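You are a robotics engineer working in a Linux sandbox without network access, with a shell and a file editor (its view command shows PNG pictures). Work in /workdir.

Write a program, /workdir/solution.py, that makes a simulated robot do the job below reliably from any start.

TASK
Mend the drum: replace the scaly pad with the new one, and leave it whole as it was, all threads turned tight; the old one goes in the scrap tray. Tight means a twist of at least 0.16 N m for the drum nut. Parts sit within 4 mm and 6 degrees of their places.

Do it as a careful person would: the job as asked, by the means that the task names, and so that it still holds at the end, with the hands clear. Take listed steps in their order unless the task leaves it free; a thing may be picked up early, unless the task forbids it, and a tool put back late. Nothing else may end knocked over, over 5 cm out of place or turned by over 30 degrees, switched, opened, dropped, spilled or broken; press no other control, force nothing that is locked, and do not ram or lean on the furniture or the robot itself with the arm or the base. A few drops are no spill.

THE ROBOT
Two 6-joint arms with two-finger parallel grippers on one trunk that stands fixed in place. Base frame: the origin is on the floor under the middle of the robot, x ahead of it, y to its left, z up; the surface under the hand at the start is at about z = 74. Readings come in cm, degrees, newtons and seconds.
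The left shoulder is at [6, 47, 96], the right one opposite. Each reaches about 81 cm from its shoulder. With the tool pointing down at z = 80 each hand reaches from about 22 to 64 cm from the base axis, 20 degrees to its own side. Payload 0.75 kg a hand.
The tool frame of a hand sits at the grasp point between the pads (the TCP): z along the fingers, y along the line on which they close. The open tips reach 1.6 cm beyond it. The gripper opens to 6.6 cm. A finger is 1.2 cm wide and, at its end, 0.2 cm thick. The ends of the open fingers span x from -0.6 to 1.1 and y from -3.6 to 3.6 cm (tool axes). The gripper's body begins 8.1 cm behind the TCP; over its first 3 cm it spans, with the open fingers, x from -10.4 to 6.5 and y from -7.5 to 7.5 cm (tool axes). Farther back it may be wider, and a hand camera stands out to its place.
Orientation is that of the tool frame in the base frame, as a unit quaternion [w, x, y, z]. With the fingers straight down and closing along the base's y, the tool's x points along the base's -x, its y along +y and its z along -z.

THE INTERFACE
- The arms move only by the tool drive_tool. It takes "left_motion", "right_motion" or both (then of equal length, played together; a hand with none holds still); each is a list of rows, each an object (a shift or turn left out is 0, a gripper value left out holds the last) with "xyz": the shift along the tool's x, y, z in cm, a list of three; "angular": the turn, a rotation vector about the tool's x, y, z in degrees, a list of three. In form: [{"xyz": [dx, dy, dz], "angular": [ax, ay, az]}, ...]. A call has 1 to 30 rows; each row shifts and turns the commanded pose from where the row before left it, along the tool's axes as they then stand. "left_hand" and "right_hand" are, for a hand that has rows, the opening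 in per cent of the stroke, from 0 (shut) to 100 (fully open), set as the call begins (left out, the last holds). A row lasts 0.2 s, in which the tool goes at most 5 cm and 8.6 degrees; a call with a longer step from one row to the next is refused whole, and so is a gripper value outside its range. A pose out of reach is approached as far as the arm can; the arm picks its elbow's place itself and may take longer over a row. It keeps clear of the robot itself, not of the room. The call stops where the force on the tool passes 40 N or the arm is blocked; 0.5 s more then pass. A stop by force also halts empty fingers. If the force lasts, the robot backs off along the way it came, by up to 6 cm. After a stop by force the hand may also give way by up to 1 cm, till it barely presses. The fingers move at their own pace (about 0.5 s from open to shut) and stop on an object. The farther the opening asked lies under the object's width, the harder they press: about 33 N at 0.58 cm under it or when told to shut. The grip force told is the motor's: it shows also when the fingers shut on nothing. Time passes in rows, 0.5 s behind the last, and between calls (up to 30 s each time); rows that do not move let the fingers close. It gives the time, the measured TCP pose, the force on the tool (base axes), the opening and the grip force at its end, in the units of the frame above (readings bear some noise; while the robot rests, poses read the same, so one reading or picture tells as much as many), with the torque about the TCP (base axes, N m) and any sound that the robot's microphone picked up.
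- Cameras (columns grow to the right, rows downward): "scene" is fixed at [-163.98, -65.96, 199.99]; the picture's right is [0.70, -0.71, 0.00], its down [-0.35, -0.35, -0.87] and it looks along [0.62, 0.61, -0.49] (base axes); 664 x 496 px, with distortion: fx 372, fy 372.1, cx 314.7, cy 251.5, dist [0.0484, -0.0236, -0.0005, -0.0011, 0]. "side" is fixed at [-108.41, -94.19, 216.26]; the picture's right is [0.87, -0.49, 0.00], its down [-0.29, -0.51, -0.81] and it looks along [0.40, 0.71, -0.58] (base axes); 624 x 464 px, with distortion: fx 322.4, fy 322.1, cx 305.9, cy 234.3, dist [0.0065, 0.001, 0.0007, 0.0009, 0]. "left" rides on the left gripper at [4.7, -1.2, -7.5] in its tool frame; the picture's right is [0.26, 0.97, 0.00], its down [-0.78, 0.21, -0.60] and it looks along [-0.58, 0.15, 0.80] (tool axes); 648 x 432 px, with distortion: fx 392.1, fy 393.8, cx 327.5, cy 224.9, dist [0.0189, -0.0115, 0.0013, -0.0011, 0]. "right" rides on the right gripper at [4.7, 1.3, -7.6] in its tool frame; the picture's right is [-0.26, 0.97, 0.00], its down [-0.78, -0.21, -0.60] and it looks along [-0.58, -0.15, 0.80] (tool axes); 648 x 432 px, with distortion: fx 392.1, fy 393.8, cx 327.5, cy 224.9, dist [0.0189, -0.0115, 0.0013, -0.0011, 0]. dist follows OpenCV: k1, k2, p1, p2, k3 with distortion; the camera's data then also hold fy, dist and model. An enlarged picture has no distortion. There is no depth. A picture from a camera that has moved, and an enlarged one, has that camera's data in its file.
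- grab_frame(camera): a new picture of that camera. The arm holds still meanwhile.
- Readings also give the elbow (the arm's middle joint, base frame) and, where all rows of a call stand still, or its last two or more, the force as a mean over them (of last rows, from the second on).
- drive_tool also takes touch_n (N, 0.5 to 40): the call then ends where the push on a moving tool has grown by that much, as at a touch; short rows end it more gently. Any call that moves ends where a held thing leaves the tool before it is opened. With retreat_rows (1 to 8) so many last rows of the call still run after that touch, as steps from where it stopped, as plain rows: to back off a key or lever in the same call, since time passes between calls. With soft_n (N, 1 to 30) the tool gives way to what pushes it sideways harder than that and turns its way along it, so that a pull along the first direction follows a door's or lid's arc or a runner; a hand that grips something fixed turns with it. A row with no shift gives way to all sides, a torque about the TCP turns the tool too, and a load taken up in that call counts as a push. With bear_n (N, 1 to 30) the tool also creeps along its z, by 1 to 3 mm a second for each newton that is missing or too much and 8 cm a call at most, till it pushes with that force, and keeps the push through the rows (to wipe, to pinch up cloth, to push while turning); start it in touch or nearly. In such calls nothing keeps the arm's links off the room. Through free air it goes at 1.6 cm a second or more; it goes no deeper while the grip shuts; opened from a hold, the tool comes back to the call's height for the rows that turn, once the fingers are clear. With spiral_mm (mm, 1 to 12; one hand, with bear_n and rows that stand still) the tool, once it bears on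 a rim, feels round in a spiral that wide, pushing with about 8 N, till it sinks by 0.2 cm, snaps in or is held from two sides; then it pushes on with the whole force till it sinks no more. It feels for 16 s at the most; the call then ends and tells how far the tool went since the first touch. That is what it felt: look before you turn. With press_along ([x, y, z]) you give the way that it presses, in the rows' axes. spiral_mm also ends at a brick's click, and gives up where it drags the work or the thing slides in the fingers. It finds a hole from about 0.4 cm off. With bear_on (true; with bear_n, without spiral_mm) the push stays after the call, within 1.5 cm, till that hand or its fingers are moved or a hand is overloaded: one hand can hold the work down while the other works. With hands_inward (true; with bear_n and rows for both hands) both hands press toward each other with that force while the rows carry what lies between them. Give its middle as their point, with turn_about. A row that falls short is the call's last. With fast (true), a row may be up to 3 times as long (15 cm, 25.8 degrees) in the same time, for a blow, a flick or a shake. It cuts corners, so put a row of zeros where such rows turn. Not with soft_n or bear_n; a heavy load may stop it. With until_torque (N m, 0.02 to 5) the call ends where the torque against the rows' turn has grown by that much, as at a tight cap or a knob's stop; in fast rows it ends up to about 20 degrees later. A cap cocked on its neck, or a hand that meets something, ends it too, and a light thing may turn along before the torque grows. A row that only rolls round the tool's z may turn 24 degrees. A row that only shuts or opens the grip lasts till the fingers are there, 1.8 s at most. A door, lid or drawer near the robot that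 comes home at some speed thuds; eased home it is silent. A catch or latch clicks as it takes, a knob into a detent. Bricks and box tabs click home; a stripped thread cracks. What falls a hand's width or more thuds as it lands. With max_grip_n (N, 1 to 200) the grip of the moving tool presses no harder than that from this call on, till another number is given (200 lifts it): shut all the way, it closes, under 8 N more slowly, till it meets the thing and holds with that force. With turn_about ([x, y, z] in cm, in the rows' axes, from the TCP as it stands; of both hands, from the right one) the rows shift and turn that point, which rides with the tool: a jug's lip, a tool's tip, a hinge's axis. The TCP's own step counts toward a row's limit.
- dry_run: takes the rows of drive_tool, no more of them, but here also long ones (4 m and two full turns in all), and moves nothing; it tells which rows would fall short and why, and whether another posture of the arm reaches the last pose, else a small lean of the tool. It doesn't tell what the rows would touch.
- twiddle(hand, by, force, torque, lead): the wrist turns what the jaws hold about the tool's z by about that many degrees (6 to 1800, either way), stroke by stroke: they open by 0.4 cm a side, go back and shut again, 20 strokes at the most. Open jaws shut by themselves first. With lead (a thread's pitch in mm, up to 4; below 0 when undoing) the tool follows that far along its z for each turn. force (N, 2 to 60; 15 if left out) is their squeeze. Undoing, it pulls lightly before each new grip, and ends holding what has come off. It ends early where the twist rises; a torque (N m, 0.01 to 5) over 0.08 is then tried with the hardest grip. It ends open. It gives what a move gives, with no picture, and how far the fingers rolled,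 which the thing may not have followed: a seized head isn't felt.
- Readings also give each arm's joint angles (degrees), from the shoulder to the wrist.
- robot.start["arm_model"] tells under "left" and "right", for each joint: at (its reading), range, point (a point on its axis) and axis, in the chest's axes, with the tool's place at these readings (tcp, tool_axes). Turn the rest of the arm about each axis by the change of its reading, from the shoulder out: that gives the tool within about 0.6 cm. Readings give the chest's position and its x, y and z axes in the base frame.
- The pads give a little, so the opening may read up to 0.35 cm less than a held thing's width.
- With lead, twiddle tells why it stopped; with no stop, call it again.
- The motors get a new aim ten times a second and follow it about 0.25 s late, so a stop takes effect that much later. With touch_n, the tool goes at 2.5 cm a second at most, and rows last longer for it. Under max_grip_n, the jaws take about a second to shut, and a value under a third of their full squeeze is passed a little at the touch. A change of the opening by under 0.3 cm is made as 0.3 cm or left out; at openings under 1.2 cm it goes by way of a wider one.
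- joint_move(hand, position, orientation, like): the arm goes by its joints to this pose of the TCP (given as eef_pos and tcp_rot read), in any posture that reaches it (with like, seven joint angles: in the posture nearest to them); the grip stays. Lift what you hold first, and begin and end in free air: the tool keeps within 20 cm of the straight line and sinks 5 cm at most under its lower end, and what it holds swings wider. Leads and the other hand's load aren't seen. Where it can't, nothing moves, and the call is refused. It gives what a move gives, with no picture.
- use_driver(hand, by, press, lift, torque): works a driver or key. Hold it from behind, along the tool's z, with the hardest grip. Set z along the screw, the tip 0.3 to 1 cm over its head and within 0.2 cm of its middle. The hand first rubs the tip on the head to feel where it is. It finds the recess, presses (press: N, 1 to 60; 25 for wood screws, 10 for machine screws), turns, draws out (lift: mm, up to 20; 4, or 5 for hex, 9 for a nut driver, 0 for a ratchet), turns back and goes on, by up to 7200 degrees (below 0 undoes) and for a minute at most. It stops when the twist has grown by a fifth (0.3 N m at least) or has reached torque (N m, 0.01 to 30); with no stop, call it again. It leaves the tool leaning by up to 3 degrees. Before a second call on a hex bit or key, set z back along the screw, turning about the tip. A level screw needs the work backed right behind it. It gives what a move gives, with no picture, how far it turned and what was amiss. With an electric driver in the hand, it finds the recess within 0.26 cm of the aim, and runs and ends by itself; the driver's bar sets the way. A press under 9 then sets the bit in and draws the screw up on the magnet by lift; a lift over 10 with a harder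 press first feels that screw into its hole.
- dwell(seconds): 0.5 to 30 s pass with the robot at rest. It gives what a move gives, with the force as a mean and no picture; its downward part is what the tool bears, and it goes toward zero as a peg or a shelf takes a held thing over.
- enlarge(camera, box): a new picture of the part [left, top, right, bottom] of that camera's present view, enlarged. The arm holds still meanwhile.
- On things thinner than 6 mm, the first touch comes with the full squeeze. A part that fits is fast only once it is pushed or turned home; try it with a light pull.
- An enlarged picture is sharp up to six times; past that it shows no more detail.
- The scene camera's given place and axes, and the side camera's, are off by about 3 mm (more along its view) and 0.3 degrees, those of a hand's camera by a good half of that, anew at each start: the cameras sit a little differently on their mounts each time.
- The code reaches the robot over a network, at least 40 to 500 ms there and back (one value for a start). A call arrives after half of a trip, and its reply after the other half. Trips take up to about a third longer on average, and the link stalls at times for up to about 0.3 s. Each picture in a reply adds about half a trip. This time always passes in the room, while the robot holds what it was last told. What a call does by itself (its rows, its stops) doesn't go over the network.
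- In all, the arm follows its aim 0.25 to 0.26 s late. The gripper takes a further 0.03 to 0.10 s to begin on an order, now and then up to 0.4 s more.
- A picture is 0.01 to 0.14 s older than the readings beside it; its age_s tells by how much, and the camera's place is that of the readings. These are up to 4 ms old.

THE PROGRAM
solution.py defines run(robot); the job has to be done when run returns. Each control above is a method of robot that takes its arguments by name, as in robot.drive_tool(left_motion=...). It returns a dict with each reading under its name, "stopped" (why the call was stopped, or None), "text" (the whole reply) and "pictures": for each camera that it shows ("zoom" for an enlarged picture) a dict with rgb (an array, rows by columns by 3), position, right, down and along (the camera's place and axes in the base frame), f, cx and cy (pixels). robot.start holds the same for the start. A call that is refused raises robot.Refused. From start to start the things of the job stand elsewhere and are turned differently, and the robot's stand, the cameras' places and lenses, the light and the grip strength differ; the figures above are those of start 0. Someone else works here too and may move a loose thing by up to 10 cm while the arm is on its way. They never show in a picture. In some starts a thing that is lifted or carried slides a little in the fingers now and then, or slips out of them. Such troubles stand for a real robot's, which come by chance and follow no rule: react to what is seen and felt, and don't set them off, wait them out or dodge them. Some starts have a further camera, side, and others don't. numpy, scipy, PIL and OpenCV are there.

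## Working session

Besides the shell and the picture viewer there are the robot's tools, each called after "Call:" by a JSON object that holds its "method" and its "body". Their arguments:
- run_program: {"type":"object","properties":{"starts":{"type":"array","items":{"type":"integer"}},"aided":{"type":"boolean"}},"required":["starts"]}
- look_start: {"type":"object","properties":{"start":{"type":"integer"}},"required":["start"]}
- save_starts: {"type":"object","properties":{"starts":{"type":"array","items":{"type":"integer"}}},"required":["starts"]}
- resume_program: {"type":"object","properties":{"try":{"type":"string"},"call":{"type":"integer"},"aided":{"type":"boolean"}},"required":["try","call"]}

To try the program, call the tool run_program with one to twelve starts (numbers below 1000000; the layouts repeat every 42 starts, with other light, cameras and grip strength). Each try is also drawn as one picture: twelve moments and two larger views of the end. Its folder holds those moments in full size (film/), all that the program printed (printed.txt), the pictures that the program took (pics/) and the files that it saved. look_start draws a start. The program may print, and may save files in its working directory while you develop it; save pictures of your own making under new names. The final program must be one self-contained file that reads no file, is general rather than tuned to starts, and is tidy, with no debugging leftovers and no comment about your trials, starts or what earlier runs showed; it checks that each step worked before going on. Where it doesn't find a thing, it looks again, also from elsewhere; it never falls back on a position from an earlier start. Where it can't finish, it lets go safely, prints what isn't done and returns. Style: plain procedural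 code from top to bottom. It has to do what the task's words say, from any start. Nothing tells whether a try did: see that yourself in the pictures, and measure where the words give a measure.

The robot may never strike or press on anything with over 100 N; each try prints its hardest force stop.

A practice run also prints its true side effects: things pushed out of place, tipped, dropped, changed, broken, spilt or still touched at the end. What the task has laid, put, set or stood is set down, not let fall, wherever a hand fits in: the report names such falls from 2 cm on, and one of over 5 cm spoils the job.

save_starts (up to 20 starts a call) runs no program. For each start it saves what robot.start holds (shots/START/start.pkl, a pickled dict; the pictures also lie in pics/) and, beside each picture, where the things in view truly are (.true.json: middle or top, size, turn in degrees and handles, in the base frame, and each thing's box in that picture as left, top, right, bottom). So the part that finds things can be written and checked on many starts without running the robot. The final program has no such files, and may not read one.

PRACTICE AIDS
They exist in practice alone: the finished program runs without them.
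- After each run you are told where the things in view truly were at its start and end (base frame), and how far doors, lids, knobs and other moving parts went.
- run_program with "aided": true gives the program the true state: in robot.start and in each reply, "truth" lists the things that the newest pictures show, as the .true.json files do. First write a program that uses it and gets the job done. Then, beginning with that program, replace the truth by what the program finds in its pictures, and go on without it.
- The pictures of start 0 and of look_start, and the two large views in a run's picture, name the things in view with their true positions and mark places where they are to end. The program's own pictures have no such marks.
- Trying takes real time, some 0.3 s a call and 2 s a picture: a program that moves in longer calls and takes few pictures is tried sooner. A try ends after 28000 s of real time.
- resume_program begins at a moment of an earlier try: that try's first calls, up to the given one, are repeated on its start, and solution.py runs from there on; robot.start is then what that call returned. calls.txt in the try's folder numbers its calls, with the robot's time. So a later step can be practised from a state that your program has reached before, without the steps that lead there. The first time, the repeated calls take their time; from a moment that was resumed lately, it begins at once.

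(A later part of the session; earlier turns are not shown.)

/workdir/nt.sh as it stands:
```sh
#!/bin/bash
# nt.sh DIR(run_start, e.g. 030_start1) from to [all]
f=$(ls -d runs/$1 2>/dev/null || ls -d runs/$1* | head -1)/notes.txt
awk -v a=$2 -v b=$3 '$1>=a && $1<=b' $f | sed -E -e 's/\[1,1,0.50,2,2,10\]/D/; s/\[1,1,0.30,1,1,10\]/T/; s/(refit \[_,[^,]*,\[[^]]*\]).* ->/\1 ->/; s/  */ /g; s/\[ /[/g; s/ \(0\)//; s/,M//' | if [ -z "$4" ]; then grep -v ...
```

Call:
{"method": "run_program", "body": {"starts": [11,21,23,24,25,26,27,28,29,30,31,32], "aided": true}}

```text
start 11: the program ran to its end; ended at 1058 s after 802 calls; force stops 0; side effects: none; picture: runs/036_start11/film.png
truly, at the start (base frame, cm): new pad middle [38.8, 20.0, 81.2], turned -168.0 degrees; end wheel middle [36.5, -1.0, 90.0], turned -90.0 degrees; thrust collar middle [36.5, -1.0, 91.9], turned -90.0 degrees; drum nut middle [36.5, -1.0, 93.1], turned -90.0 degrees; axle bush middle [36.5, -1.0, 95.0], turned -90.0 degrees; scaly pad middle [36.5, -1.0, 83.4], turned -90.0 degrees; scrap top [36.0, -27.5, 75.6], turned -90.0 degrees; drum cage middle [36.5, -1.0, 85.5], turned -90.0 degrees; scrap tray middle [36.0, -27.5, 76.9], turned -90.0 degrees; drum kit board middle [32.0, -1.0, 75.5], turned -90.0 degrees; drum leaflet middle [65.3, -27.1, 87.3], turned -84.0 degrees
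truly, at the end (base frame, cm): new pad middle [36.4, -1.0, 83.4], turned -166.0 degrees; end wheel middle [36.5, -1.0, 90.0], turned -95.0 degrees; drum nut middle [36.5, -1.0, 93.1], turned 166.0 degrees; scaly pad middle [36.0, -27.1, 81.6], turned -88.0 degrees; scrap top [36.0, -27.5, 75.6], turned -90.0 degrees; scrap tray middle [36.0, -27.5, 76.9], turned -90.0 degrees; drum leaflet middle [66.4, -26.6, 87.3], turned -81.0 degrees
Mishap: the drum nut slipped out of the fingers
calls 802 clock 1057.7 cpu 24

start 21: the program ran to its end; ended at 982 s after 693 calls; force stops 0; side effects: none; picture: runs/036_start21/film.png
truly, at the start (base frame, cm): new pad middle [41.4, 22.7, 81.2], turned 39.0 degrees; end wheel middle [36.5, 4.0, 90.0], turned -90.0 degrees; drum nut middle [36.5, 4.0, 93.1], turned -90.0 degrees; scaly pad middle [36.5, 4.0, 83.4], turned -90.0 degrees; scrap top [36.0, -22.5, 75.6], turned -90.0 degrees; drum cage middle [36.5, 4.0, 85.5], turned -90.0 degrees; drum kit board middle [32.0, 4.0, 75.5], turned -90.0 degrees; scrap tray middle [36.0, -22.5, 76.9], turned -90.0 degrees
truly, at the end (base frame, cm): new pad middle [36.4, 4.0, 83.4], turned 41.0 degrees; end wheel middle [36.5, 4.0, 90.0], turned -87.0 degrees; thrust collar middle [36.5, 4.0, 91.9], turned -87.0 degrees; drum nut middle [36.5, 4.0, 93.1], turned 11.0 degrees; axle bush middle [36.5, 4.0, 95.0], turned -94.0 degrees; scaly pad middle [35.7, -22.6, 81.6], turned -88.0 degrees; scrap top [36.0, -22.5, 75.6], turned -90.0 degrees; scrap tray middle [36.0, -22.5, 76.9], turned -90.0 degrees; drum leaflet middle [66.4, -25.4, 87.3], turned -108.0 degrees; drum cage middle [36.5, 4.0, 85.5], turned -92.0 degrees
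calls 693 clock 982.1 cpu 16

start 23: the program ran to its end; ended at 1152 s after 932 calls; force stops 0; side effects: none; picture: runs/036_start23/film.png
truly, at the start (base frame, cm): new pad middle [36.1, 35.7, 81.2], turned -34.0 degrees; end wheel middle [41.5, 4.0, 90.0], turned -90.0 degrees; thrust collar middle [41.5, 4.0, 91.9], turned -90.0 degrees; drum nut middle [41.5, 4.0, 93.1], turned -90.0 degrees; axle bush middle [41.5, 4.0, 95.0], turned -90.0 degrees; scaly pad middle [41.5, 4.0, 83.4], turned -90.0 degrees; scrap top [41.0, -22.5, 75.6], turned -90.0 degrees; drum cage middle [41.5, 4.0, 85.5], turned -90.0 degrees; drum kit board middle [37.0, 4.0, 75.5], turned -90.0 degrees; scrap tray middle [41.0, -22.5, 76.9], turned -90.0 degrees
truly, at the end (base frame, cm): new pad middle [41.5, 3.9, 83.4], turned -37.0 degrees; end wheel middle [41.5, 3.9, 90.0], turned -79.0 degrees; drum nut middle [41.5, 4.0, 93.1], turned -96.0 degrees; axle bush middle [41.5, 4.0, 95.0], turned -90.0 degrees; scaly pad middle [40.8, -22.8, 81.6], turned -89.0 degrees; scrap top [41.0, -22.5, 75.6], turned -90.0 degrees; scrap tray middle [41.0, -22.5, 76.9], turned -90.0 degrees; drum cage middle [41.5, 4.0, 85.5], turned -92.0 degrees
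Mishap: the drum nut slipped out of the fingers
Mishap: the end wheel slipped out of the fingers
Mishap: the nut does not get tight
Mishap: the nut does not get tight
calls 932 clock 1152.3 cpu 20

start 24: the program ran to its end; ended at 869 s after 686 calls; force stops 0; side effects: none; picture: runs/036_start24/film.png
truly, at the start (base frame, cm): new pad middle [36.3, 24.4, 81.2], turned -46.0 degrees; end wheel middle [41.5, 4.0, 90.0], turned -90.0 degrees; thrust collar middle [41.5, 4.0, 91.9], turned -90.0 degrees; drum nut middle [41.5, 4.0, 93.1], turned -90.0 degrees; axle bush middle [41.5, 4.0, 95.0], turned -90.0 degrees; scaly pad middle [41.5, 4.0, 83.4], turned -90.0 degrees; scrap top [41.0, -22.5, 75.6], turned -90.0 degrees; drum cage middle [41.5, 4.0, 85.5], turned -90.0 degrees; scrap tray middle [41.0, -22.5, 76.9], turned -90.0 degrees; drum kit board middle [37.0, 4.0, 75.5], turned -90.0 degrees
truly, at the end (base frame, cm): new pad middle [41.4, 4.0, 83.4], turned -50.0 degrees; end wheel middle [41.5, 4.0, 90.0], turned -82.0 degrees; thrust collar middle [41.5, 4.1, 91.9], turned -88.0 degrees; drum nut middle [41.5, 4.0, 93.1], turned -34.0 degrees; axle bush middle [41.5, 4.0, 95.0], turned -94.0 degrees; scaly pad middle [41.2, -22.6, 81.6], turned -88.0 degrees; scrap top [41.0, -22.5, 75.6], turned -90.0 degrees; scrap tray middle [41.0, -22.5, 76.9], turned -90.0 degrees; drum cage middle [41.5, 4.0, 85.5], turned -91.0 degrees
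calls 686 clock 869.1 cpu 16

start 25: the program ran to its end; ended at 953 s after 657 calls; force stops 0; side effects: none; picture: runs/036_start25/film.png
truly, at the start (base frame, cm): new pad middle [43.6, 9.9, 81.2], turned 10.0 degrees; end wheel middle [36.5, -6.0, 90.0], turned -90.0 degrees; thrust collar middle [36.5, -6.0, 91.9], turned -90.0 degrees; drum nut middle [36.5, -6.0, 93.1], turned -90.0 degrees; axle bush middle [36.5, -6.0, 95.0], turned -90.0 degrees; scaly pad middle [36.5, -6.0, 83.4], turned -90.0 degrees; scrap top [36.0, -32.5, 75.6], turned -90.0 degrees; drum cage middle [36.5, -6.0, 85.5], turned -90.0 degrees; drum kit board middle [32.0, -6.0, 75.5], turned -90.0 degrees; scrap tray middle [36.0, -32.5, 76.9], turned -90.0 degrees; drum leaflet middle [64.8, -31.3, 87.3], turned -94.0 degrees
truly, at the end (base frame, cm): new pad middle [36.5, -6.1, 83.4], turned 5.0 degrees; end wheel middle [36.5, -6.0, 90.0], turned -95.0 degrees; scaly pad middle [35.9, -32.4, 81.6], turned -90.0 degrees; scrap top [36.0, -32.5, 75.6], turned -90.0 degrees; scrap tray middle [36.0, -32.5, 76.9], turned -90.0 degrees; drum leaflet middle [64.8, -31.3, 87.3], turned -94.0 degrees; drum cage middle [36.5, -6.0, 85.5], turned -92.0 degrees
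calls 657 clock 953.0 cpu 16

start 26: the program ran to its end; ended at 1003 s after 698 calls; force stops 0; side effects: none; picture: runs/036_start26/film.png
truly, at the start (base frame, cm): new pad middle [46.8, 26.1, 81.2], turned 96.0 degrees; end wheel middle [46.5, 9.0, 90.0], turned -90.0 degrees; drum nut middle [46.5, 9.0, 93.1], turned -90.0 degrees; scaly pad middle [46.5, 9.0, 83.4], turned -90.0 degrees; scrap top [46.0, -17.5, 75.6], turned -90.0 degrees; drum cage middle [46.5, 9.0, 85.5], turned -90.0 degrees; drum kit board middle [42.0, 9.0, 75.5], turned -90.0 degrees; scrap tray middle [46.0, -17.5, 76.9], turned -90.0 degrees
truly, at the end (base frame, cm): new pad middle [46.4, 8.9, 83.4], turned 92.0 degrees; end wheel middle [46.5, 9.0, 90.0], turned -90.0 degrees; drum nut middle [46.5, 9.0, 93.1], turned -153.0 degrees; axle bush middle [46.5, 9.0, 95.0], turned -90.0 degrees; scaly pad middle [48.1, -17.1, 81.6], turned -93.0 degrees; scrap tray middle [46.0, -17.5, 76.9], turned -90.0 degrees; drum cage middle [46.5, 9.0, 85.5], turned -92.0 degrees
Mishap: the drum nut slipped out of the fingers
calls 698 clock 1002.5 cpu 17

start 27: the program ran to its end; ended at 1012 s after 715 calls; force stops 0; side effects: none; picture: runs/036_start27/film.png
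truly, at the start (base frame, cm): new pad middle [36.0, 32.3, 81.2], turned 16.0 degrees; end wheel middle [41.5, 4.0, 90.0], turned -90.0 degrees; thrust collar middle [41.5, 4.0, 91.9], turned -90.0 degrees; drum nut middle [41.5, 4.0, 93.1], turned -90.0 degrees; axle bush middle [41.5, 4.0, 95.0], turned -90.0 degrees; scaly pad middle [41.5, 4.0, 83.4], turned -90.0 degrees; scrap top [41.0, -22.5, 75.6], turned -90.0 degrees; drum cage middle [41.5, 4.0, 85.5], turned -90.0 degrees; drum kit board middle [37.0, 4.0, 75.5], turned -90.0 degrees; scrap tray middle [41.0, -22.5, 76.9], turned -90.0 degrees
truly, at the end (base frame, cm): new pad middle [41.5, 3.9, 83.4], turned 14.0 degrees; end wheel middle [41.5, 4.0, 90.0], turned -77.0 degrees; thrust collar middle [41.5, 4.0, 91.9], turned -69.0 degrees; drum nut middle [41.5, 4.0, 93.1], turned 18.0 degrees; axle bush middle [41.5, 4.0, 95.0], turned -90.0 degrees; scaly pad middle [41.2, -22.6, 81.6], turned -88.0 degrees; scrap top [41.0, -22.5, 75.6], turned -90.0 degrees; scrap tray middle [41.0, -22.5, 76.9], turned -90.0 degrees; drum cage middle [41.5, 4.0, 85.5], turned -92.0 degrees
Mishap: the end wheel slipped out of the fingers
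calls 715 clock 1011.7 cpu 17

start 28: the program ran to its end; ended at 922 s after 727 calls; force stops 0; side effects: none; picture: runs/036_start28/film.png
truly, at the start (base frame, cm): new pad middle [36.1, 30.4, 81.2], turned 113.0 degrees; end wheel middle [36.5, -1.0, 90.0], turned -90.0 degrees; scaly pad middle [36.5, -1.0, 83.4], turned -90.0 degrees; scrap top [36.0, -27.5, 75.6], turned -90.0 degrees; drum cage middle [36.5, -1.0, 85.5], turned -90.0 degrees; drum kit board middle [32.0, -1.0, 75.5], turned -90.0 degrees; scrap tray middle [36.0, -27.5, 76.9], turned -90.0 degrees
truly, at the end (base frame, cm): new pad middle [36.6, -0.9, 83.4], turned 111.0 degrees; end wheel middle [36.7, -0.9, 90.0], turned -93.0 degrees; drum nut middle [36.6, -0.9, 93.1], turned -27.0 degrees; scaly pad middle [35.6, -27.3, 81.6], turned -90.0 degrees; scrap top [36.1, -27.4, 75.6], turned -90.0 degrees; scrap tray middle [36.1, -27.4, 76.9], turned -90.0 degrees; drum leaflet middle [65.3, -23.5, 87.3], turned -84.0 degrees
Mishap: the drum nut slipped out of the fingers
calls 727 clock 922.5 cpu 17

start 29: the program ran to its end; ended at 994 s after 685 calls; force stops 0; side effects: none; picture: runs/036_start29/film.png
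truly, at the start (base frame, cm): new pad middle [45.7, 36.6, 81.2], turned 144.0 degrees; end wheel middle [41.5, 4.0, 90.0], turned -90.0 degrees; thrust collar middle [41.5, 4.0, 91.9], turned -90.0 degrees; drum nut middle [41.5, 4.0, 93.1], turned -90.0 degrees; axle bush middle [41.5, 4.0, 95.0], turned -90.0 degrees; scaly pad middle [41.5, 4.0, 83.4], turned -90.0 degrees; scrap top [41.0, -22.5, 75.6], turned -90.0 degrees; drum cage middle [41.5, 4.0, 85.5], turned -90.0 degrees; drum kit board middle [37.0, 4.0, 75.5], turned -90.0 degrees; scrap tray middle [41.0, -22.5, 76.9], turned -90.0 degrees
truly, at the end (base frame, cm): new pad middle [41.6, 3.9, 83.4], turned 141.0 degrees; end wheel middle [41.6, 4.0, 90.0], turned -89.0 degrees; drum nut middle [41.5, 4.0, 93.1], turned 22.0 degrees; axle bush middle [41.5, 4.0, 95.0], turned -90.0 degrees; scaly pad middle [41.1, -23.0, 81.6], turned -91.0 degrees; scrap top [41.0, -22.5, 75.6], turned -90.0 degrees; scrap tray middle [41.0, -22.5, 76.9], turned -90.0 degrees; drum cage middle [41.5, 4.0, 85.5], turned -92.0 degrees
calls 685 clock 994.1 cpu 16

start 30: the program ran to its end; ended at 1084 s after 720 calls; force stops 0; side effects: none; picture: runs/036_start30/film.png
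truly, at the start (base frame, cm): new pad middle [40.6, 21.8, 81.2], turned 179.0 degrees; end wheel middle [41.5, 4.0, 90.0], turned -90.0 degrees; scaly pad middle [41.5, 4.0, 83.4], turned -90.0 degrees; scrap top [41.0, -22.5, 75.6], turned -90.0 degrees; drum cage middle [41.5, 4.0, 85.5], turned -90.0 degrees; scrap tray middle [41.0, -22.5, 76.9], turned -90.0 degrees; drum kit board middle [37.0, 4.0, 75.5], turned -90.0 degrees
truly, at the end (base frame, cm): new pad middle [41.5, 3.9, 83.4], turned 177.0 degrees; end wheel middle [41.6, 4.0, 90.0], turned -84.0 degrees; drum nut middle [41.5, 4.0, 93.1], turned -132.0 degrees; axle bush middle [41.5, 4.0, 95.0], turned -90.0 degrees; scaly pad middle [41.1, -22.5, 81.6], turned -91.0 degrees; scrap top [41.0, -22.5, 75.6], turned -90.0 degrees; scrap tray middle [41.0, -22.5, 76.9], turned -90.0 degrees; drum cage middle [41.5, 4.0, 85.5], turned -92.0 degrees; drum leaflet middle [69.8, -27.0, 87.3], turned -90.0 degrees
Mishap: the drum nut slipped out of the fingers
calls 720 clock 1084.0 cpu 17

start 31: the program ran to its end; ended at 904 s after 671 calls; force stops 0; side effects: none; picture: runs/036_start31/film.png
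truly, at the start (base frame, cm): new pad middle [38.8, 37.6, 81.2], turned -143.0 degrees; end wheel middle [36.5, 9.0, 90.0], turned -90.0 degrees; thrust collar middle [36.5, 9.0, 91.9], turned -90.0 degrees; drum nut middle [36.5, 9.0, 93.1], turned -90.0 degrees; scaly pad middle [36.5, 9.0, 83.4], turned -90.0 degrees; scrap top [36.0, -17.5, 75.6], turned -90.0 degrees; drum cage middle [36.5, 9.0, 85.5], turned -90.0 degrees; drum kit board middle [32.0, 9.0, 75.5], turned -90.0 degrees; scrap tray middle [36.0, -17.5, 76.9], turned -90.0 degrees
truly, at the end (base frame, cm): new pad middle [36.6, 8.9, 83.4], turned -145.0 degrees; end wheel middle [36.5, 9.0, 90.0], turned -80.0 degrees; thrust collar middle [36.5, 9.0, 91.9], turned -87.0 degrees; drum nut middle [36.5, 9.0, 93.1], turned 13.0 degrees; axle bush middle [36.5, 9.0, 95.0], turned -90.0 degrees; scaly pad middle [36.3, -17.6, 81.6], turned -86.0 degrees; scrap top [36.0, -17.5, 75.6], turned -90.0 degrees; scrap tray middle [36.0, -17.5, 76.9], turned -90.0 degrees; drum cage middle [36.5, 9.0, 85.5], turned -93.0 degrees; drum leaflet middle [67.1, -16.3, 87.3], turned -104.0 degrees
calls 671 clock 904.4 cpu 16

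start 32: the program ran to its end; ended at 1128 s after 820 calls; force stops 0; side effects: none; picture: runs/036_start32/film.png
truly, at the start (base frame, cm): new pad middle [41.6, 12.2, 81.2], turned 79.0 degrees; end wheel middle [36.5, -6.0, 90.0], turned -90.0 degrees; thrust collar middle [36.5, -6.0, 91.9], turned -90.0 degrees; drum nut middle [36.5, -6.0, 93.1], turned -90.0 degrees; scaly pad middle [36.5, -6.0, 83.4], turned -90.0 degrees; scrap top [36.0, -32.5, 75.6], turned -90.0 degrees; drum cage middle [36.5, -6.0, 85.5], turned -90.0 degrees; drum kit board middle [32.0, -6.0, 75.5], turned -90.0 degrees; scrap tray middle [36.0, -32.5, 76.9], turned -90.0 degrees
truly, at the end (base frame, cm): new pad middle [36.4, -6.1, 83.4], turned 82.0 degrees; end wheel middle [36.5, -6.0, 90.0], turned -92.0 degrees; scaly pad middle [35.7, -32.6, 81.6], turned -81.0 degrees; scrap tray middle [36.0, -32.5, 76.9], turned -90.0 degrees; drum leaflet middle [66.1, -31.6, 87.3], turned -80.0 degrees; drum cage middle [36.5, -6.0, 85.5], turned -91.0 degrees
Mishap: the thrust collar slipped out of the fingers
Mishap: the scaly pad could not be gripped
Mishap: the scaly pad could not be gripped
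Mishap: the scaly pad could not be gripped
calls 820 clock 1127.9 cpu 24
```

```bash
cd /workdir && grep -n "x \| > tighten\| > mount\| > park\|!!" runs/036_start23/notes.txt | cut -c1-160; python3 ev.py 036 | grep -v "set_down', 'travel'\|plate electrode" | cut -c1-220 | head -40
```

```text
47:  30   39.0 > park [left,axle bush]
68:  59   74.8   !! ['heard: pop']
99:  90  112.6 > park [left,drum nut]
155: 162  235.7    !! ['stopped in row 6 (left hand): the held thing left the tool; the commanded pose is now the measured one']
156: 162  237.9   x roll Trouble('the drum nut slipped out of the fingers')
157: 162  237.9  x unscrew Trouble('the drum nut slipped out of the fingers')
158: 162  237.9 x park Trouble('the drum nut slipped out of the fingers')
162: 163  239.3 > park [left,drum nut]
237: 216  311.3 > park [left,thrust collar]
280: 247  350.5 > park [left,end wheel]
433: 365  501.0 > mount [left,end wheel]
447: 377  514.6    !! ['stopped in row 6 (left hand): the held thing left the tool; the commanded pose is now the measured one']
448: 377  516.3   x travel Trouble('the end wheel slipped out of the fingers')
449: 377  516.3  x pick_up Trouble('the end wheel slipped out of the fingers')
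450: 377  516.3 x mount Trouble('the end wheel slipped out of the fingers')
454: 378  519.1 > mount [left,end wheel]
523: 456  602.1 > mount [left,thrust collar]
575: 505  659.4 > mount [left,drum nut]
623: 552  713.4 > tighten [left]
771: 700  893.0   !! ['stopped in row 2 (left hand): the torque grew by the amount asked; the commanded pose is now the measured one']
777: 708  901.9   !! ['stopped in row 2 (left hand): the torque grew by the amount asked; the commanded pose is now the measured one']
783: 713  907.7   !! ['stopped in row 2 (left hand): the torque grew by the amount asked; the commanded pose is now the measured one']
788: 716  913.4 x tighten Trouble('the nut does not get tight')
793: 718  915.7 > tighten [left]
807: 730  927.7   !! ['stopped in row 2 (left hand): the torque grew by the amount asked; the commanded pose is now the measured one']
813: 735  933.3   !! ['stopped in row 2 (left hand): the torque grew by the amount asked; the commanded pose is now the measured one']
819: 740  938.9   !! ['stopped in row 2 (left hand): the torque grew by the amount asked; the commanded pose is now the measured one']
825: 750  949.8   !! ['stopped in row 2 (left hand): the torque grew by the amount asked; the commanded pose is now the measured one']
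831: 754  954.2   !! ['stopped in row 2 (left hand): the torque grew by the amount asked; the commanded pose is now the measured one']
837: 758  958.5   !! ['stopped in row 2 (left hand): the torque grew by the amount asked; the commanded pose is now the measured one']
843: 763  964.1   !! ['stopped in row 2 (left hand): the torque grew by the amount asked; the commanded pose is now the measured one']
849: 767  968.5   !! ['stopped in row 2 (left hand): the torque grew by the amount asked; the commanded pose is now the measured one']
855: 771  972.9   !! ['stopped in row 2 (left hand): the torque grew by the amount asked; the commanded pose is now the measured one']
861: 776  978.4   !! ['stopped in row 2 (left hand): the torque grew by the amount asked; the commanded pose is now the measured one']
867: 780  982.8   !! ['stopped in row 2 (left hand): the torque grew by the amount asked; the commanded pose is now the measured one']
873: 790  994.3   !! ['stopped in row 2 (left hand): the torque grew by the amount asked; the commanded pose is now the measured one']
878: 793  999.9 x tighten Trouble('the nut does not get tight')
883: 795 1002.2 > tighten [left]
897: 810 1018.1   !! ['stopped in row 2 (left hand): the torque grew by the amount asked; the commanded pose is now the measured one']
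903: 819 1028.3   !! ['stopped in row 2 (left hand): the torque grew by the amount asked; the commanded pose is now the measured one']
909: 824 1034.0   !! ['stopped in row 2 (left hand): the torque grew by the amount asked; the commanded pose is now the measured one']
924: 832 1042.6 > mount [left,axle bush]
964: 916 1134.2   !! ['heard: snap']
036_start11 JUMP new pad 308 -> 309 [38.7 20.6 81.2] [37.1 27.6 81.2] tilt 0 tcp dist 11.0 -> 10.3 ['pinch_pad', 'settle']
036_start11 DROP drum nut 452 [ 36.  -60.4  79. ] [ 56.5 -46.5  75.7] tilt 103 ['put_on', 'thread_on', 'travel'] stopped in row 6 (right hand): the held thing left the tool; the commanded pose is now the measured one
036_start11 LEFT 452 ['put_on', 'thread_on', 'travel']
036_start11 SLIDE drum nut 497 [-0.18  0.83 -0.18] tilt 66 20 ['pick_up', 'turn_over', 'travel']
036_start23 DROP drum nut 162 [41.5  4.  93.9] [41.5  3.7 94. ] tilt 1 ['park', 'unscrew', 'roll'] stopped in row 6 (left hand): the held thing left the tool; the commanded pose is now the measured one
036_start23 LEFT 162 ['park', 'unscrew', 'roll']
036_start23 DROP end wheel 377 [49.8 57.5 75.4] [49.7 57.1 75.4] tilt 0 ['mount', 'pick_up', 'travel'] stopped in row 6 (left hand): the held thing left the tool; the commanded pose is now the measured one
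036_start23 LEFT 377 ['mount', 'pick_up', 'travel']
036_start24 JUMP axle bush 54 -> 55 [41.4  4.1 95.8] [41.5  4.  97. ] tilt 1 tcp dist 1.5 -> 2.6 ['slide', 'travel']
036_start24 JUMP drum nut 168 -> 169 [41.5  4.  93.9] [41.6  4.  95.2] tilt 0 tcp dist 1.7 -> 2.9 ['slide', 'travel']
036_start24 JUMP drum nut 172 -> 173 [41.4  4.  97.2] [41.2  4.  99.8] tilt 1 tcp dist 1.8 -> 4.2 ['lift_off', 'travel']
036_start24 JUMP thrust collar 202 -> 203 [41.6  4.  91.9] [41.6  4.  93.2] tilt 0 tcp dist 1.8 -> 3.0 ['slide', 'travel']
036_start24 JUMP thrust collar 206 -> 207 [41.7  4.1 96.8] [41.4  4.  99.7] tilt 0 tcp dist 1.8 -> 4.5 ['lift_off', 'travel']
036_start24 JUMP end wheel 242 -> 243 [41.5  4.  96.8] [ 41.6   4.  100.7] tilt 0 tcp dist 2.1 -> 5.7 ['lift_off', 'travel']
036_start24 JUMP end wheel 360 -> 362 [41.5  4.  99.7] [41.7  4.2 96.8] tilt 1 tcp dist 2.3 -> 1.4 ['thread_on', 'travel']
036_start24 JUMP end wheel 381 -> 382 [41.5  4.  94.4] [41.4  3.9 93. ] tilt 0 tcp dist 2.3 -> 1.1 ['slide', 'travel']
036_start24 JUMP thrust collar 411 -> 413 [41.4  4.  98.9] [41.6  4.3 96.9] tilt 2 tcp dist 1.7 -> 1.4 ['thread_on', 'travel']
036_start24 JUMP thrust collar 431 -> 432 [41.4  4.  93.8] [41.4  4.1 92.4] tilt 1 tcp dist 1.8 -> 1.1 ['slide', 'travel']
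036_start24 JUMP axle bush 639 -> 641 [41.2  4.  99. ] [41.6  4.  97.4] tilt 1 tcp dist 1.9 -> 1.4 ['thread_on', 'travel']
036_start26 DROP drum nut 140 [46.5  9.  93.9] [46.6  8.6 94. ] tilt 1 ['park', 'unscrew', 'roll'] stopped in row 6 (left hand): the held thing left the tool; the commanded pose is now the measured one
036_start26 LEFT 140 ['park', 'unscrew', 'roll']
036_start26 SLIDE new pad 346 [0.52 1.08 1.06] tilt 8 4 ['fit_pad', 'slide', 'travel']
036_start27 DROP end wheel 368 [49.9 54.  75.4] [49.9 54.1 75.4] tilt 0 ['mount', 'pick_up', 'travel'] stopped in row 6 (left hand): the held thing left the tool; the commanded pose is now the measured one
036_start27 LEFT 368 ['mount', 'pick_up', 'travel']
036_start28 DROP drum nut 145 [36.5 -1.  93.9] [36.5  0.  94.1] tilt 3 ['park', 'unscrew', 'roll'] stopped in row 9 (right hand): the held thing left the tool; the commanded pose is now the measured one
036_start28 LEFT 145 ['park', 'unscrew', 'roll']
036_start30 DROP drum nut 144 [41.5  4.  93.9] [41.5  3.6 94. ] tilt 1 ['park', 'unscrew', 'roll'] stopped in row 7 (left hand): the held thing left the tool; the commanded pose is now the measured one
036_start30 LEFT 144 ['park', 'unscrew', 'roll']
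036_start32 JUMP thrust collar 198 -> 200 [ 39.2 -52.   74.5] [ 37.4 -52.6  74.5] tilt 0 tcp dist 27.3 -> 6.8 ['examine', 'travel']
036_start32 JUMP thrust collar 200 -> 202 [ 37.4 -52.6  74.5] [ 32.7 -54.1  74.5] tilt 0 tcp dist 6.6 -> 27.0 ['hunt', 'travel']
```

```bash
cd /workdir && ./nt.sh 036_start23 552 832 all | grep -v "settle\|grip \|travel" | awk 'NR<12 || NR>85' | cut -c1-130 | head -120
```

```text
 552 713.4 locate [_,end wheel,[41.31 3.87 88.65],2.50,D,_] -> <[41.32 3.88 88.65] t[0.4 -0. ] seen 0.52 sup 0.90> end wheel [41.4
 552 713.4 see_on_axle -> <[41.32 3.88 88.65] t[0.4 -0. ] seen 0.52 sup 0.90> (3) 
 552 713.4 mount -> None (47) 
 552 713.4 > tighten [left]
 552 713.4 > see_on_axle [left,drum nut]
 554 714.5 locate [_,end wheel,[41.35 3.88 88.65],2.50,D,_] -> <[41.33 3.86 88.65] t[0.3 -0.1] seen 0.55 sup 0.91> end wheel [41.4
 554 714.5 see_on_axle -> <[41.33 3.86 88.65] t[0.3 -0.1] seen 0.55 sup 0.91> (2) 
 554 714.5 > nut_rise [left]
 556 715.7 locate [_,end wheel,[41.36 3.86 88.65],2,D,_] -> <[41.32 3.86 88.66] t[0.4 0. ] seen 0.83 sup 0.93> end wheel [41.4, 4.
 556 715.7 nut_rise -> 0.75 (2) 
 559 720.4 roll [left,-148.80] -> True (1) j5 -150 twist -0.03 load -0.6 [41.76 3.96 95.2 ]
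 664 853.5 roll [left,15,0.12,15] -> True (1) j5 30 twist 0.07 load 0.5 [41.46 3.97 93.83]
 665 854.5 roll [left,15,0.12,15] -> True (1) j5 45 twist 0.07 load 2.9 [41.49 3.98 93.8 ]
 666 855.5 roll [left,15,0.12,15] -> True (1) j5 60 twist 0.05 load 0.2 [41.5 3.98 93.8 ]
 667 856.4 roll [left,15,0.12,15] -> True (1) j5 75 twist 0.08 load 2.3 [41.52 3.99 93.78]
 668 857.4 roll [left,15,0.12,15] -> True (1) j5 90 twist 0.07 load 1.1 [41.55 3.98 93.79]
 669 858.4 roll [left,15,0.12,15] -> True (1) j5 105 twist 0.09 load 0.1 [41.59 3.98 93.79]
 670 859.3 roll [left,15,0.12,15] -> True (1) j5 120 twist 0.07 load 2.5 [41.6 3.97 93.78]
 671 860.3 roll [left,15,0.12,15] -> True (1) j5 135 twist 0.10 load 3.2 [41.55 3.96 93.81]
 673 864.6 roll [left,-284.82] -> True (1) j5 -149 twist -0.04 load -0.8 [41.38 3.95 94.02]
 675 866.9 roll [left,15,0.12,15] -> True (1) j5 -135 twist 0.09 load -0.5 [41.38 3.96 94.03]
 676 867.9 roll [left,15,0.12,15] -> True (1) j5 -120 twist 0.05 load 0.2 [41.4 3.93 94.01]
 677 868.8 roll [left,15,0.12,15] -> True (1) j5 -105 twist 0.06 load -0.1 [41.42 3.94 94.02]
 678 869.8 roll [left,15,0.12,15] -> True (1) j5 -90 twist 0.05 load 1.5 [41.41 3.91 94. ]
 679 870.7 roll [left,15,0.12,15] -> True (1) j5 -75 twist 0.08 load 2.6 [41.43 3.88 93.99]
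 680 871.7 roll [left,15,0.12,15] -> True (1) j5 -60 twist 0.04 load 0.3 [41.42 3.9 93.99]
 681 872.7 roll [left,15,0.12,15] -> True (1) j5 -45 twist 0.11 load 2.4 [41.44 3.87 93.98]
 682 873.6 roll [left,15,0.12,15] -> True (1) j5 -30 twist 0.01 load 0.3 [41.42 3.88 93.99]
 683 874.6 roll [left,15,0.12,15] -> True (1) j5 -15 twist 0.09 load -0.5 [41.41 3.89 93.98]
 684 875.7 roll [left,15,0.12,15] -> True (1) j5 0 twist 0.05 load 0.8 [41.41 3.83 93.97]
 685 876.6 roll [left,15,0.12,15] -> True (1) j5 15 twist 0.07 load 0.3 [41.39 3.86 93.98]
 686 877.8 roll [left,15,0.12,15] -> True (1) j5 30 twist 0.08 load -0.4 [41.39 3.85 93.98]
 687 878.8 roll [left,15,0.12,15] -> True (1) j5 45 twist 0.06 load 2.8 [41.4 3.76 93.95]
 688 879.8 roll [left,15,0.12,15] -> True (1) j5 60 twist 0.07 load 0.4 [41.38 3.79 93.95]
 689 880.8 roll [left,15,0.12,15] -> True (1) j5 75 twist 0.06 load 0.3 [41.35 3.79 93.94]
 690 881.7 roll [left,15,0.12,15] -> True (1) j5 90 twist 0.07 load 0.9 [41.33 3.78 93.92]
 691 882.7 roll [left,15,0.12,15] -> True (1) j5 105 twist 0.12 load 0.8 [41.32 3.78 93.92]
 692 883.7 roll [left,15,0.12,15] -> True (1) j5 120 twist 0.18 load -0.3 [41.3 3.81 93.92]
 692 883.7 > turn_tight [left,0.07]
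 693 884.4 roll [left,4,0.12] -> True (1) j5 124 twist 0.25 load 0.8 [41.31 3.81 93.91]
 694 885.2 roll [left,4,0.12] -> True (1) j5 128 twist 0.22 load -0.1 [41.24 3.82 93.92]
 695 886.0 roll [left,4,0.12] -> True (1) j5 132 twist 0.09 load 0.7 [41.27 3.83 93.91]
 695 886.0 turn_tight -> False (3) 
 697 890.3 roll [left,-282.44] -> True (1) j5 -149 twist -0.01 load 1.0 [41.32 3.74 93.97]
 700 893.0 !! ['stopped in row 2 (left hand): the torque grew by the amount asked; the commanded pose is now the measured one']
 700 894.1 roll [left,15,0.12,15] -> False (1) j5 -142 twist -0.22 load -0.2 [41.3 3.97 94.02]
 702 896.1 roll [left,-7.12] -> True (1) j5 -150 twist -0.03 load -0.8 [41.31 3.99 94.07]
 708 901.9 !! ['stopped in row 2 (left hand): the torque grew by the amount asked; the commanded pose is now the measured one']
 708 903.0 roll [left,15,0.12,15] -> False (1) j5 -141 twist -0.23 load 2.3 [41.35 3.76 93.86]
 710 905.2 roll [left,-9.13] -> True (1) j5 -150 twist -0.04 load -0.4 [41.32 3.85 93.74]
 713 907.7 !! ['stopped in row 2 (left hand): the torque grew by the amount asked; the commanded pose is now the measured one']
 713 908.7 roll [left,15,0.12,15] -> False (1) j5 -147 twist -0.20 load 0.1 [41.35 3.64 93.93]
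 715 912.0 roll [left,147.29] -> True (1) j5 -1 twist 0.09 load 0.5 [41.27 3.8 93.69]
 716 913.4 x tighten Trouble('the nut does not get tight')
 716 913.4 > free_hand [left]
 718 915.7 free_hand -> None (2) 
 718 915.7 > tighten [left]
 718 915.7 > see_on_axle [left,drum nut]
 720 917.0 locate [_,end wheel,[41.36 3.86 88.65],2.50,D,_] -> <[41.37 3.81 88.65] t[-0.1 -0. ] seen 0.57 sup 0.93> end wheel [41.
 720 917.0 see_on_axle -> <[41.37 3.81 88.65] t[-0.1 -0. ] seen 0.57 sup 0.93> (2) 
 720 917.0 > nut_rise [left]
 722 918.1 locate [_,end wheel,[41.37 3.81 88.65],2,D,_] -> <[41.42 3.82 88.63] t[0.1 0. ] seen 0.81 sup 0.95> end wheel [41.5, 4.
 722 918.1 nut_rise -> -0.04 (2) 
 725 922.9 roll [left,-149.15] -> True (1) j5 -149 twist -0.03 load 0.1 [41.67 3.68 94.31]
 730 927.7 !! ['stopped in row 2 (left hand): the torque grew by the amount asked; the commanded pose is now the measured one']
 730 928.7 roll [left,15,0.12,15] -> False (1) j5 -147 twist -0.06 load 1.3 [41.38 3.58 94.21]
 732 930.8 roll [left,-2.62] -> True (1) j5 -150 twist -0.08 load -0.7 [41.2 3.78 94.22]
 735 933.3 !! ['stopped in row 2 (left hand): the torque grew by the amount asked; the commanded pose is now the measured one']
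 735 934.2 roll [left,15,0.12,15] -> False (1) j5 -149 twist -0.08 load 2.5 [41.37 3.59 93.94]
 737 936.3 roll [left,-1.02] -> True (1) j5 -150 twist -0.05 load 1.4 [41.39 3.66 93.83]
 740 938.9 !! ['stopped in row 2 (left hand): the torque grew by the amount asked; the commanded pose is now the measured one']
 740 939.8 roll [left,15,0.12,15] -> False (1) j5 -149 twist -0.12 load 0.4 [41.39 3.52 94.32]
 742 941.9 roll [left,-0.88] -> True (1) j5 -150 twist -0.05 load 0.2 [41.31 3.7 93.91]
 750 949.8 !! ['stopped in row 2 (left hand): the torque grew by the amount asked; the commanded pose is now the measured one']
 750 950.7 roll [left,15,0.12,15] -> False (1) j5 -149 twist -0.10 load 1.0 [41.41 3.67 94.19]
 752 952.8 roll [left,-0.93] -> True (1) j5 -150 twist -0.02 load 0.3 [41.4 3.87 94.16]
 754 954.2 !! ['stopped in row 2 (left hand): the torque grew by the amount asked; the commanded pose is now the measured one']
 754 955.1 roll [left,15,0.12,15] -> False (1) j5 -149 twist -0.08 load 0.5 [41.38 3.66 94.17]
 756 957.2 roll [left,-1.13] -> True (1) j5 -150 twist -0.07 load 1.0 [41.38 3.78 93.94]
 758 958.5 !! ['stopped in row 2 (left hand): the torque grew by the amount asked; the commanded pose is now the measured one']
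 758 959.5 roll [left,15,0.12,15] -> False (1) j5 -148 twist -0.06 load 0.7 [41.39 3.6 93.95]
 760 961.6 roll [left,-1.43] -> True (1) j5 -150 twist -0.06 load -0.3 [41.43 3.69 93.89]
 763 964.1 !! ['stopped in row 2 (left hand): the torque grew by the amount asked; the commanded pose is now the measured one']
 763 965.0 roll [left,15,0.12,15] -> False (1) j5 -149 twist -0.15 load -0.2 [41.35 3.64 94.21]
 765 967.1 roll [left,-0.69] -> True (1) j5 -150 twist -0.06 load 0.1 [41.29 3.82 94. ]
 767 968.5 !! ['stopped in row 2 (left hand): the torque grew by the amount asked; the commanded pose is now the measured one']
 767 969.4 roll [left,15,0.12,15] -> False (1) j5 -149 twist -0.10 load 1.4 [41.37 3.72 93.98]
 769 971.5 roll [left,-0.98] -> True (1) j5 -150 twist -0.03 load -0.4 [41.35 3.92 93.95]
 771 972.9 !! ['stopped in row 2 (left hand): the torque grew by the amount asked; the commanded pose is now the measured one']
 771 973.8 roll [left,15,0.12,15] -> False (1) j5 -149 twist -0.14 load 0.8 [41.38 3.68 93.94]
 773 975.9 roll [left,-1.01] -> True (1) j5 -150 twist -0.07 load 0.9 [41.39 3.8 93.87]
 776 978.4 !! ['stopped in row 2 (left hand): the torque grew by the amount asked; the commanded pose is now the measured one']
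 776 979.3 roll [left,15,0.12,15] -> False (1) j5 -149 twist -0.08 load 1.2 [41.37 3.64 94.15]
 778 981.5 roll [left,-1.12] -> True (1) j5 -150 twist -0.02 load -0.8 [41.27 3.87 94.02]
 780 982.8 !! ['stopped in row 2 (left hand): the torque grew by the amount asked; the commanded pose is now the measured one']
 780 983.8 roll [left,15,0.12,15] -> False (1) j5 -148 twist -0.08 load 1.2 [41.36 3.76 94.08]
 782 985.9 roll [left,-1.19] -> True (1) j5 -150 twist -0.08 load -0.1 [41.27 3.9 93.63]
 790 994.3 !! ['stopped in row 2 (left hand): the torque grew by the amount asked; the commanded pose is now the measured one']
 790 995.2 roll [left,15,0.12,15] -> False (1) j5 -148 twist -0.14 load -0.9 [41.32 4.06 93.7 ]
 792 998.5 roll [left,148.76] -> True (1) j5 -1 twist 0.06 load 0.7 [41.35 3.95 93.65]
 793 999.9 x tighten Trouble('the nut does not get tight')
 793 999.9 > free_hand [left]
 795 1002.2 free_hand -> None (2) 
 795 1002.2 > tighten [left]
 795 1002.2 > see_on_axle [left,drum nut]
 797 1003.0 locate [_,end wheel,[41.37 3.81 88.65],2.50,D,_] -> <[41.4 3.79 88.63] t[-0. 0.1] seen 0.53 sup 0.92> end wheel [41.5,
 797 1003.0 see_on_axle -> <[41.4 3.79 88.63] t[-0. 0.1] seen 0.53 sup 0.92> (2) 
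 797 1003.0 > nut_rise [left]
 799 1004.2 locate [_,end wheel,[41.4 3.8 88.63],2,D,_] -> <[41.41 3.72 88.66] t[0.2 0.2] seen 0.83 sup 0.94> end wheel [41.5, 4.0
 799 1004.2 nut_rise -> -0.02 (2) 
 802 1008.9 roll [left,-148.99] -> True (1) j5 -150 twist -0.04 load 0.5 [41.57 3.87 94.37]
 810 1018.1 !! ['stopped in row 2 (left hand): the torque grew by the amount asked; the commanded pose is now the measured one']
 810 1019.0 roll [left,15,0.12,15] -> False (1) j5 -148 twist -0.19 load 0.6 [41.41 3.51 94.46]
 812 1021.2 roll [left,-1.50] -> True (1) j5 -150 twist -0.04 load 0.1 [41.43 3.61 94.38]
 819 1028.3 !! ['stopped in row 2 (left hand): the torque grew by the amount asked; the commanded pose is now the measured one']
 819 1029.2 roll [left,15,0.12,15] -> False (1) j5 -148 twist -0.15 load 0.5 [41.39 3.44 94.29]
 821 1031.3 roll [left,-1.32] -> True (1) j5 -150 twist -0.06 load -1.2 [41.28 3.71 94.38]
 824 1034.0 !! ['stopped in row 2 (left hand): the torque grew by the amount asked; the commanded pose is now the measured one']
 824 1034.9 roll [left,15,0.12,15] -> False (1) j5 -149 twist -0.03 load 2.0 [41.42 3.56 94.01]
 824 1034.9 > turn_tight [left,-0.15]
```

```bash
cd /workdir && ./nt.sh 036_start11 450 540 all | grep -v "settle .*True\|grip .*,[1-9]" | cut -c1-170 | head -90
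```

```text
 450 616.2 travel [right,[36.39 -60.25 80.04],1.00] -> True (1) miss [0.35 -0.11 0.29] [-0.4 -0.7 0.7]
 451 616.2 refit [_,drum nut,[36.68 -60.34 78.27] -> <[36.85 -60.47 78.02] t[-0.7 0.3] seen 0.70 sup 0.61> drum nut [36.0, -60.4, 79.0] t0
 451 616.2 see_held [right,_] -> None [0.26 -0.06 2.31] [-9.1 -0.1]
 451 616.2 pick_up -> None (13) 
 451 616.2 > put_on [right,93.20]
 451 616.2 > thread_on [right]
 452 616.2 !! ['heard: thud', 'stopped in row 6 (right hand): the held thing left the tool; the commanded pose is now the measured one']
 452 618.3 x travel Trouble('the drum nut slipped out of the fingers')
 452 618.3 x thread_on Trouble('the drum nut slipped out of the fingers')
 452 618.3 x put_on Trouble('the drum nut slipped out of the fingers')
 452 618.3 x mount Trouble('the drum nut slipped out of the fingers')
 452 618.3 > free_hand [right]
 453 619.7 travel [right,[36.6 -60.22 102. ],2.00] -> True (1) miss [0.03 -0.03 -0.02] [-0.1 -0.2 0. ]
 453 619.7 free_hand -> None (1) 
 453 619.7 > mount [right,drum nut]
 453 619.7 > pick_up [right,drum nut]
 453 619.7 > hunt [right,drum nut]
 454 620.9 travel [right,[32.43 -55.31 101.66],3.00] -> True (1) miss [0.04 0.05 -0.01] [0.1 0.3 -0.2]
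 456 622.5 travel [right,[42.95 -55.77 101.66],3.00] -> True (1) miss [-0.13 -0.22 -0.27] [-0.1 0.2 0.1]
 458 624.8 travel [right,[22.43 -54.61 101.66],3.00] -> True (1) miss [0.15 0.14 0.27] [0. -0.8 -0. ]
 460 626.6 travel [right,[31.03 -45.99 101.66],3.00] -> True (1) miss [-0.01 0. -0.13] [-0.5 0.9 -0.1]
 461 626.6 > examine [right,drum nut,[46.58 -37.4 75. ]]
 462 628.6 travel [right,[44.65 -37.28 102. ],3.00] -> True (1) miss [-0.07 -0.19 -0.27] [-0.1 0.3 0.2]
 463 630.6 travel [right,[44.65 -37.28 81.21],3.00] -> True (1) miss [0.22 0.21 0.44] [0.1 -0. -0.2]
 465 632.4 travel [right,[45.49 -35.49 81.21],3.00] -> True (1) miss [0.13 -0.08 -0.14] [-0.3 -0.3 0.2]
 467 635.2 travel [right,[45.53 -38.13 81.21],3.00] -> True (1) miss [-0.2 0.19 -0.06] [0.3 0. -0.3]
 468 635.2 examine -> None (7) 
 469 638.9 travel [right,[45.33 -37.93 102. ],3.00] -> True (1) miss [0.06 -0.23 0.1 ] [-0.2 -0.2 0.2]
 470 642.1 travel [right,[33.87 -65.38 101.66],3.00] -> True (1) miss [-0.12 0.03 -0.59] [0.9 0. 0.1]
 472 644.7 travel [right,[46.2 -44.22 101.66],3.00] -> True (1) miss [0.18 0.24 0.04] [-0.6 0.3 0.1]
 473 644.7 > examine [right,drum nut,[57.28 -46.37 75. ]]
 474 647.1 travel [right,[55.42 -45.84 81.21],3.00] -> True (1) miss [-0.05 -0.12 0.11] [0. 0.2 -0.2]
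 476 648.9 travel [right,[56.21 -44.73 81.21],3.00] -> True (1) miss [-0.03 -0.01 -0.14] [0.2 -0.1 0.2]
 478 651.8 travel [right,[55.44 -47.29 81.21],3.00] -> True (1) miss [-0.16 0.02 -0.3 ] [-0.3 0.4 -0.5]
 479 651.8 examine -> <[56.93 -45.47 75.46] t[15.9 -55. ] seen 1.00 sup 0.80> (6) 
 479 651.8 hunt -> <[56.93 -45.47 75.46] t[15.9 -55. ] seen 1.00 sup 0.80> (26) 
 479 651.8 > turn_over [right,drum nut,<[56.93 -45.47 75.46] t[15.9 -55. ] seen 1.00 sup 0.80>]
 479 651.8 > choose_places [right,[drum nut],8]
 480 655.6 travel [right,[55.28 -47.26 102. ],3.00] -> True (1) miss [0.09 -0.24 0.16] [0.3 -0.5 0.4]
 481 658.1 travel [right,[34.14 -55.13 104.51],3.00] -> True (1) miss [-0.04 -0. 0.26] [0.3 -0.6 0.2]
 483 659.9 travel [right,[35.02 -42.99 104.51],3.00] -> True (1) miss [-0.21 0.16 -0.01] [-0.6 0.5 -0.1]
 484 659.9 choose_places -> None (5) 
 485 662.3 travel [right,[57.13 -46.14 102. ],3.00] -> True (1) miss [0.01 -0.21 -0.45] [0.3 0.2 -0.2]
 486 663.7 travel [right,[57.13 -46.14 90. ],3.00] -> True (1) miss [-0.04 -0.01 0.25] [-0.1 0.5 0.1]
 487 666.8 travel [right,[57.13 -46.14 83.48],1.50] -> True (1) miss [0.09 0.19 -0.27] [0.1 -0.2 0.1]
 488 668.0 travel [right,[57.33 -46.83 78.97],1.50] -> True (1) miss [0.1 0.09 0.38] [0.2 -0.1 0. ]
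 489 668.0 refit [_,drum nut,[56.93 -45.47 75.46] -> <[57.11 -45.36 75.5 ] t[15.7 -55.1] seen 1.00 sup 0.75> drum nut [56.8, -46.2, 75.4] t90
 493 673.9 grip [right,0] -> 2.70 (1) 32.90
 494 675.7 travel [right,[57.13 -46.14 84.48],1.50] -> True (1) miss [-0.14 -0.07 -0.26] [0. 0.2 -0.1]
 495 677.1 travel [right,[57.13 -46.14 84.48],1.50] -> True (1) miss [-0.25 0.36 -0.15] [0.2 0.6 0.5]
 496 679.8 travel [right,[47.32 -55.81 84. ],1.50] -> True (1) miss [0.01 -0.17 0.21] [0.1 -0.5 -0.4]
 497 683.4 travel [right,[47.32 -55.81 84. ],1.50] -> True (1) miss [0.33 0.13 -0.02] [-0.2 -0.4 -0. ]
 498 685.2 travel [right,[47.18 -56.48 77.98],1.50] -> True (1) miss [0.06 0.07 0.02] [-0.1 -0.4 0.3]
 511 698.5 dive [right,3.00] -> False (13) [46.5 -56.03 76.05] load 3.0
 511 698.5 > let_go [right]
 514 701.6 ease [right] -> None (3) [46.5 -56.04 76.05] load 0.6
 516 704.4 travel [right,[46.35 -55.98 80.09],1.00] -> True (1) miss [-0.19 0.12 -0.81] [0.1 0.8 -1. ]
 516 704.4 let_go -> None (5) 
 517 706.0 travel [right,[46.16 -55.86 84.29],1.00] -> True (1) miss [-0.07 0.07 0.13] [0.1 0.1 0.1]
 518 709.7 travel [right,[46.08 -55.78 84.42],3.00] -> True (1) miss [0.03 -0.24 0.15] [0. -0. -0.1]
 518 709.7 turn_over -> None (39) 
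 518 709.7 > hunt [right,drum nut]
 519 711.5 travel [right,[46.12 -56.02 101.66],3.00] -> True (1) miss [-0.03 0.1 -0.01] [-0.3 -0.2 -0.2]
 520 712.7 travel [right,[41.38 -51.3 101.66],3.00] -> True (1) miss [0.14 -0.01 0.12] [-0.2 0.1 0.3]
 521 712.7 > examine [right,drum nut,[46.48 -55.75 75. ]]
 522 715.1 travel [right,[44.79 -54.81 81.21],3.00] -> True (1) miss [-0.4 0.07 -0.12] [0.2 0.6 0. ]
 524 717.1 travel [right,[45.78 -54.15 81.21],3.00] -> True (1) miss [0.23 -0.09 0.09] [0.1 -0.7 -0. ]
 526 720.1 travel [right,[44.55 -55.95 81.21],3.00] -> True (1) miss [-0.06 0.16 0.04] [-0.2 0.2 -0.4]
 527 720.1 examine -> <[46.43 -55.78 74.18] t[-1.1 0.6] seen 1.00 sup 0.96> (6) 
 527 720.1 hunt -> <[46.43 -55.78 74.18] t[-1.1 0.6] seen 1.00 sup 0.96> (9) 
 528 723.8 travel [right,[43.99 -54.74 80.94],3.00] -> True (1) miss [-0.11 -0. -0.01] [0.1 0.4 0.6]
 529 723.8 locate [_,drum nut,[46.43 -55.78 74.18],3] -> <[46.55 -55.85 73.87] t[-1.4 0.6] seen 1.00 sup 0.87> drum nut [45.8, -55.9, 74.7] t0
 529 723.8 > hover [right,drum nut,[46.55 -55.85 73.87]]
 530 725.4 travel [right,[46.58 -55.86 77.45],1.50] -> True (1) miss [0.17 0.02 0.05] [0.1 -0.2 0.1]
 530 725.4 hover -> None (1) 
 531 725.4 refit [_,drum nut,[46.55 -55.85 73.87] -> <[46.51 -55.81 74.01] t[-1.6 0.7] seen 1.00 sup 0.67> drum nut [45.8, -55.9, 74.7] t0
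 531 725.4 > pinch [right,drum nut,[46.55 -55.85 73.87],M]
 534 729.6 grip [right,0] -> 2.70 (1) 33.10
 534 729.6 pinch -> None (3) 
 535 731.5 travel [right,[46.65 -55.89 79.98],1.00] -> True (1) miss [0.1 -0.02 -0.03] [-0.2 -0.2 -0. ]
 536 731.5 refit [_,drum nut,[46.66 -55.89 77.84] -> <[46.66 -55.92 78. ] t[-0.2 0.2] seen 0.67 sup 0.61> drum nut [46.0, -56.0, 78.7] t1
 536 731.5 see_held [right,_] -> None [0.37 -0.03 1.92] [-8. 0.3]
 536 731.5 pick_up -> None (83) 
 536 731.5 > put_on [right,93.20]
 536 731.5 > thread_on [right]
 537 734.0 travel [right,[46.76 -55.91 102. ],3.00] -> True (1) miss [-0.33 -0.11 0. ] [-0.1 0.2 -0.4]
 538 738.5 travel [right,[36.86 -0.71 101.09],3.00] -> True (1) miss [-0.27 -0.01 -0.92] [-1.4 -0.3 0.3]
 539 738.5 refit [_,drum nut,[36.56 -0.87 98.23] -> <[36.72 -0.7 97.97] t[-0.2 1.5] seen 0.70 sup 0.62> drum nut [36.1, -1.1, 99.1] t3
 539 738.5 see_held [right,_] -> None [0.17 -0.07 2.2 ] [-8.1 0.3]
 539 738.5 locate [_,end wheel,[36.82 -0.81 88.64],1.50,D,_] -> <[36.86 -0.89 88.62] t[0.1 0. ] seen 0.37 sup 0.95> end wheel [36.4, -1.0, 90.0] t0
```

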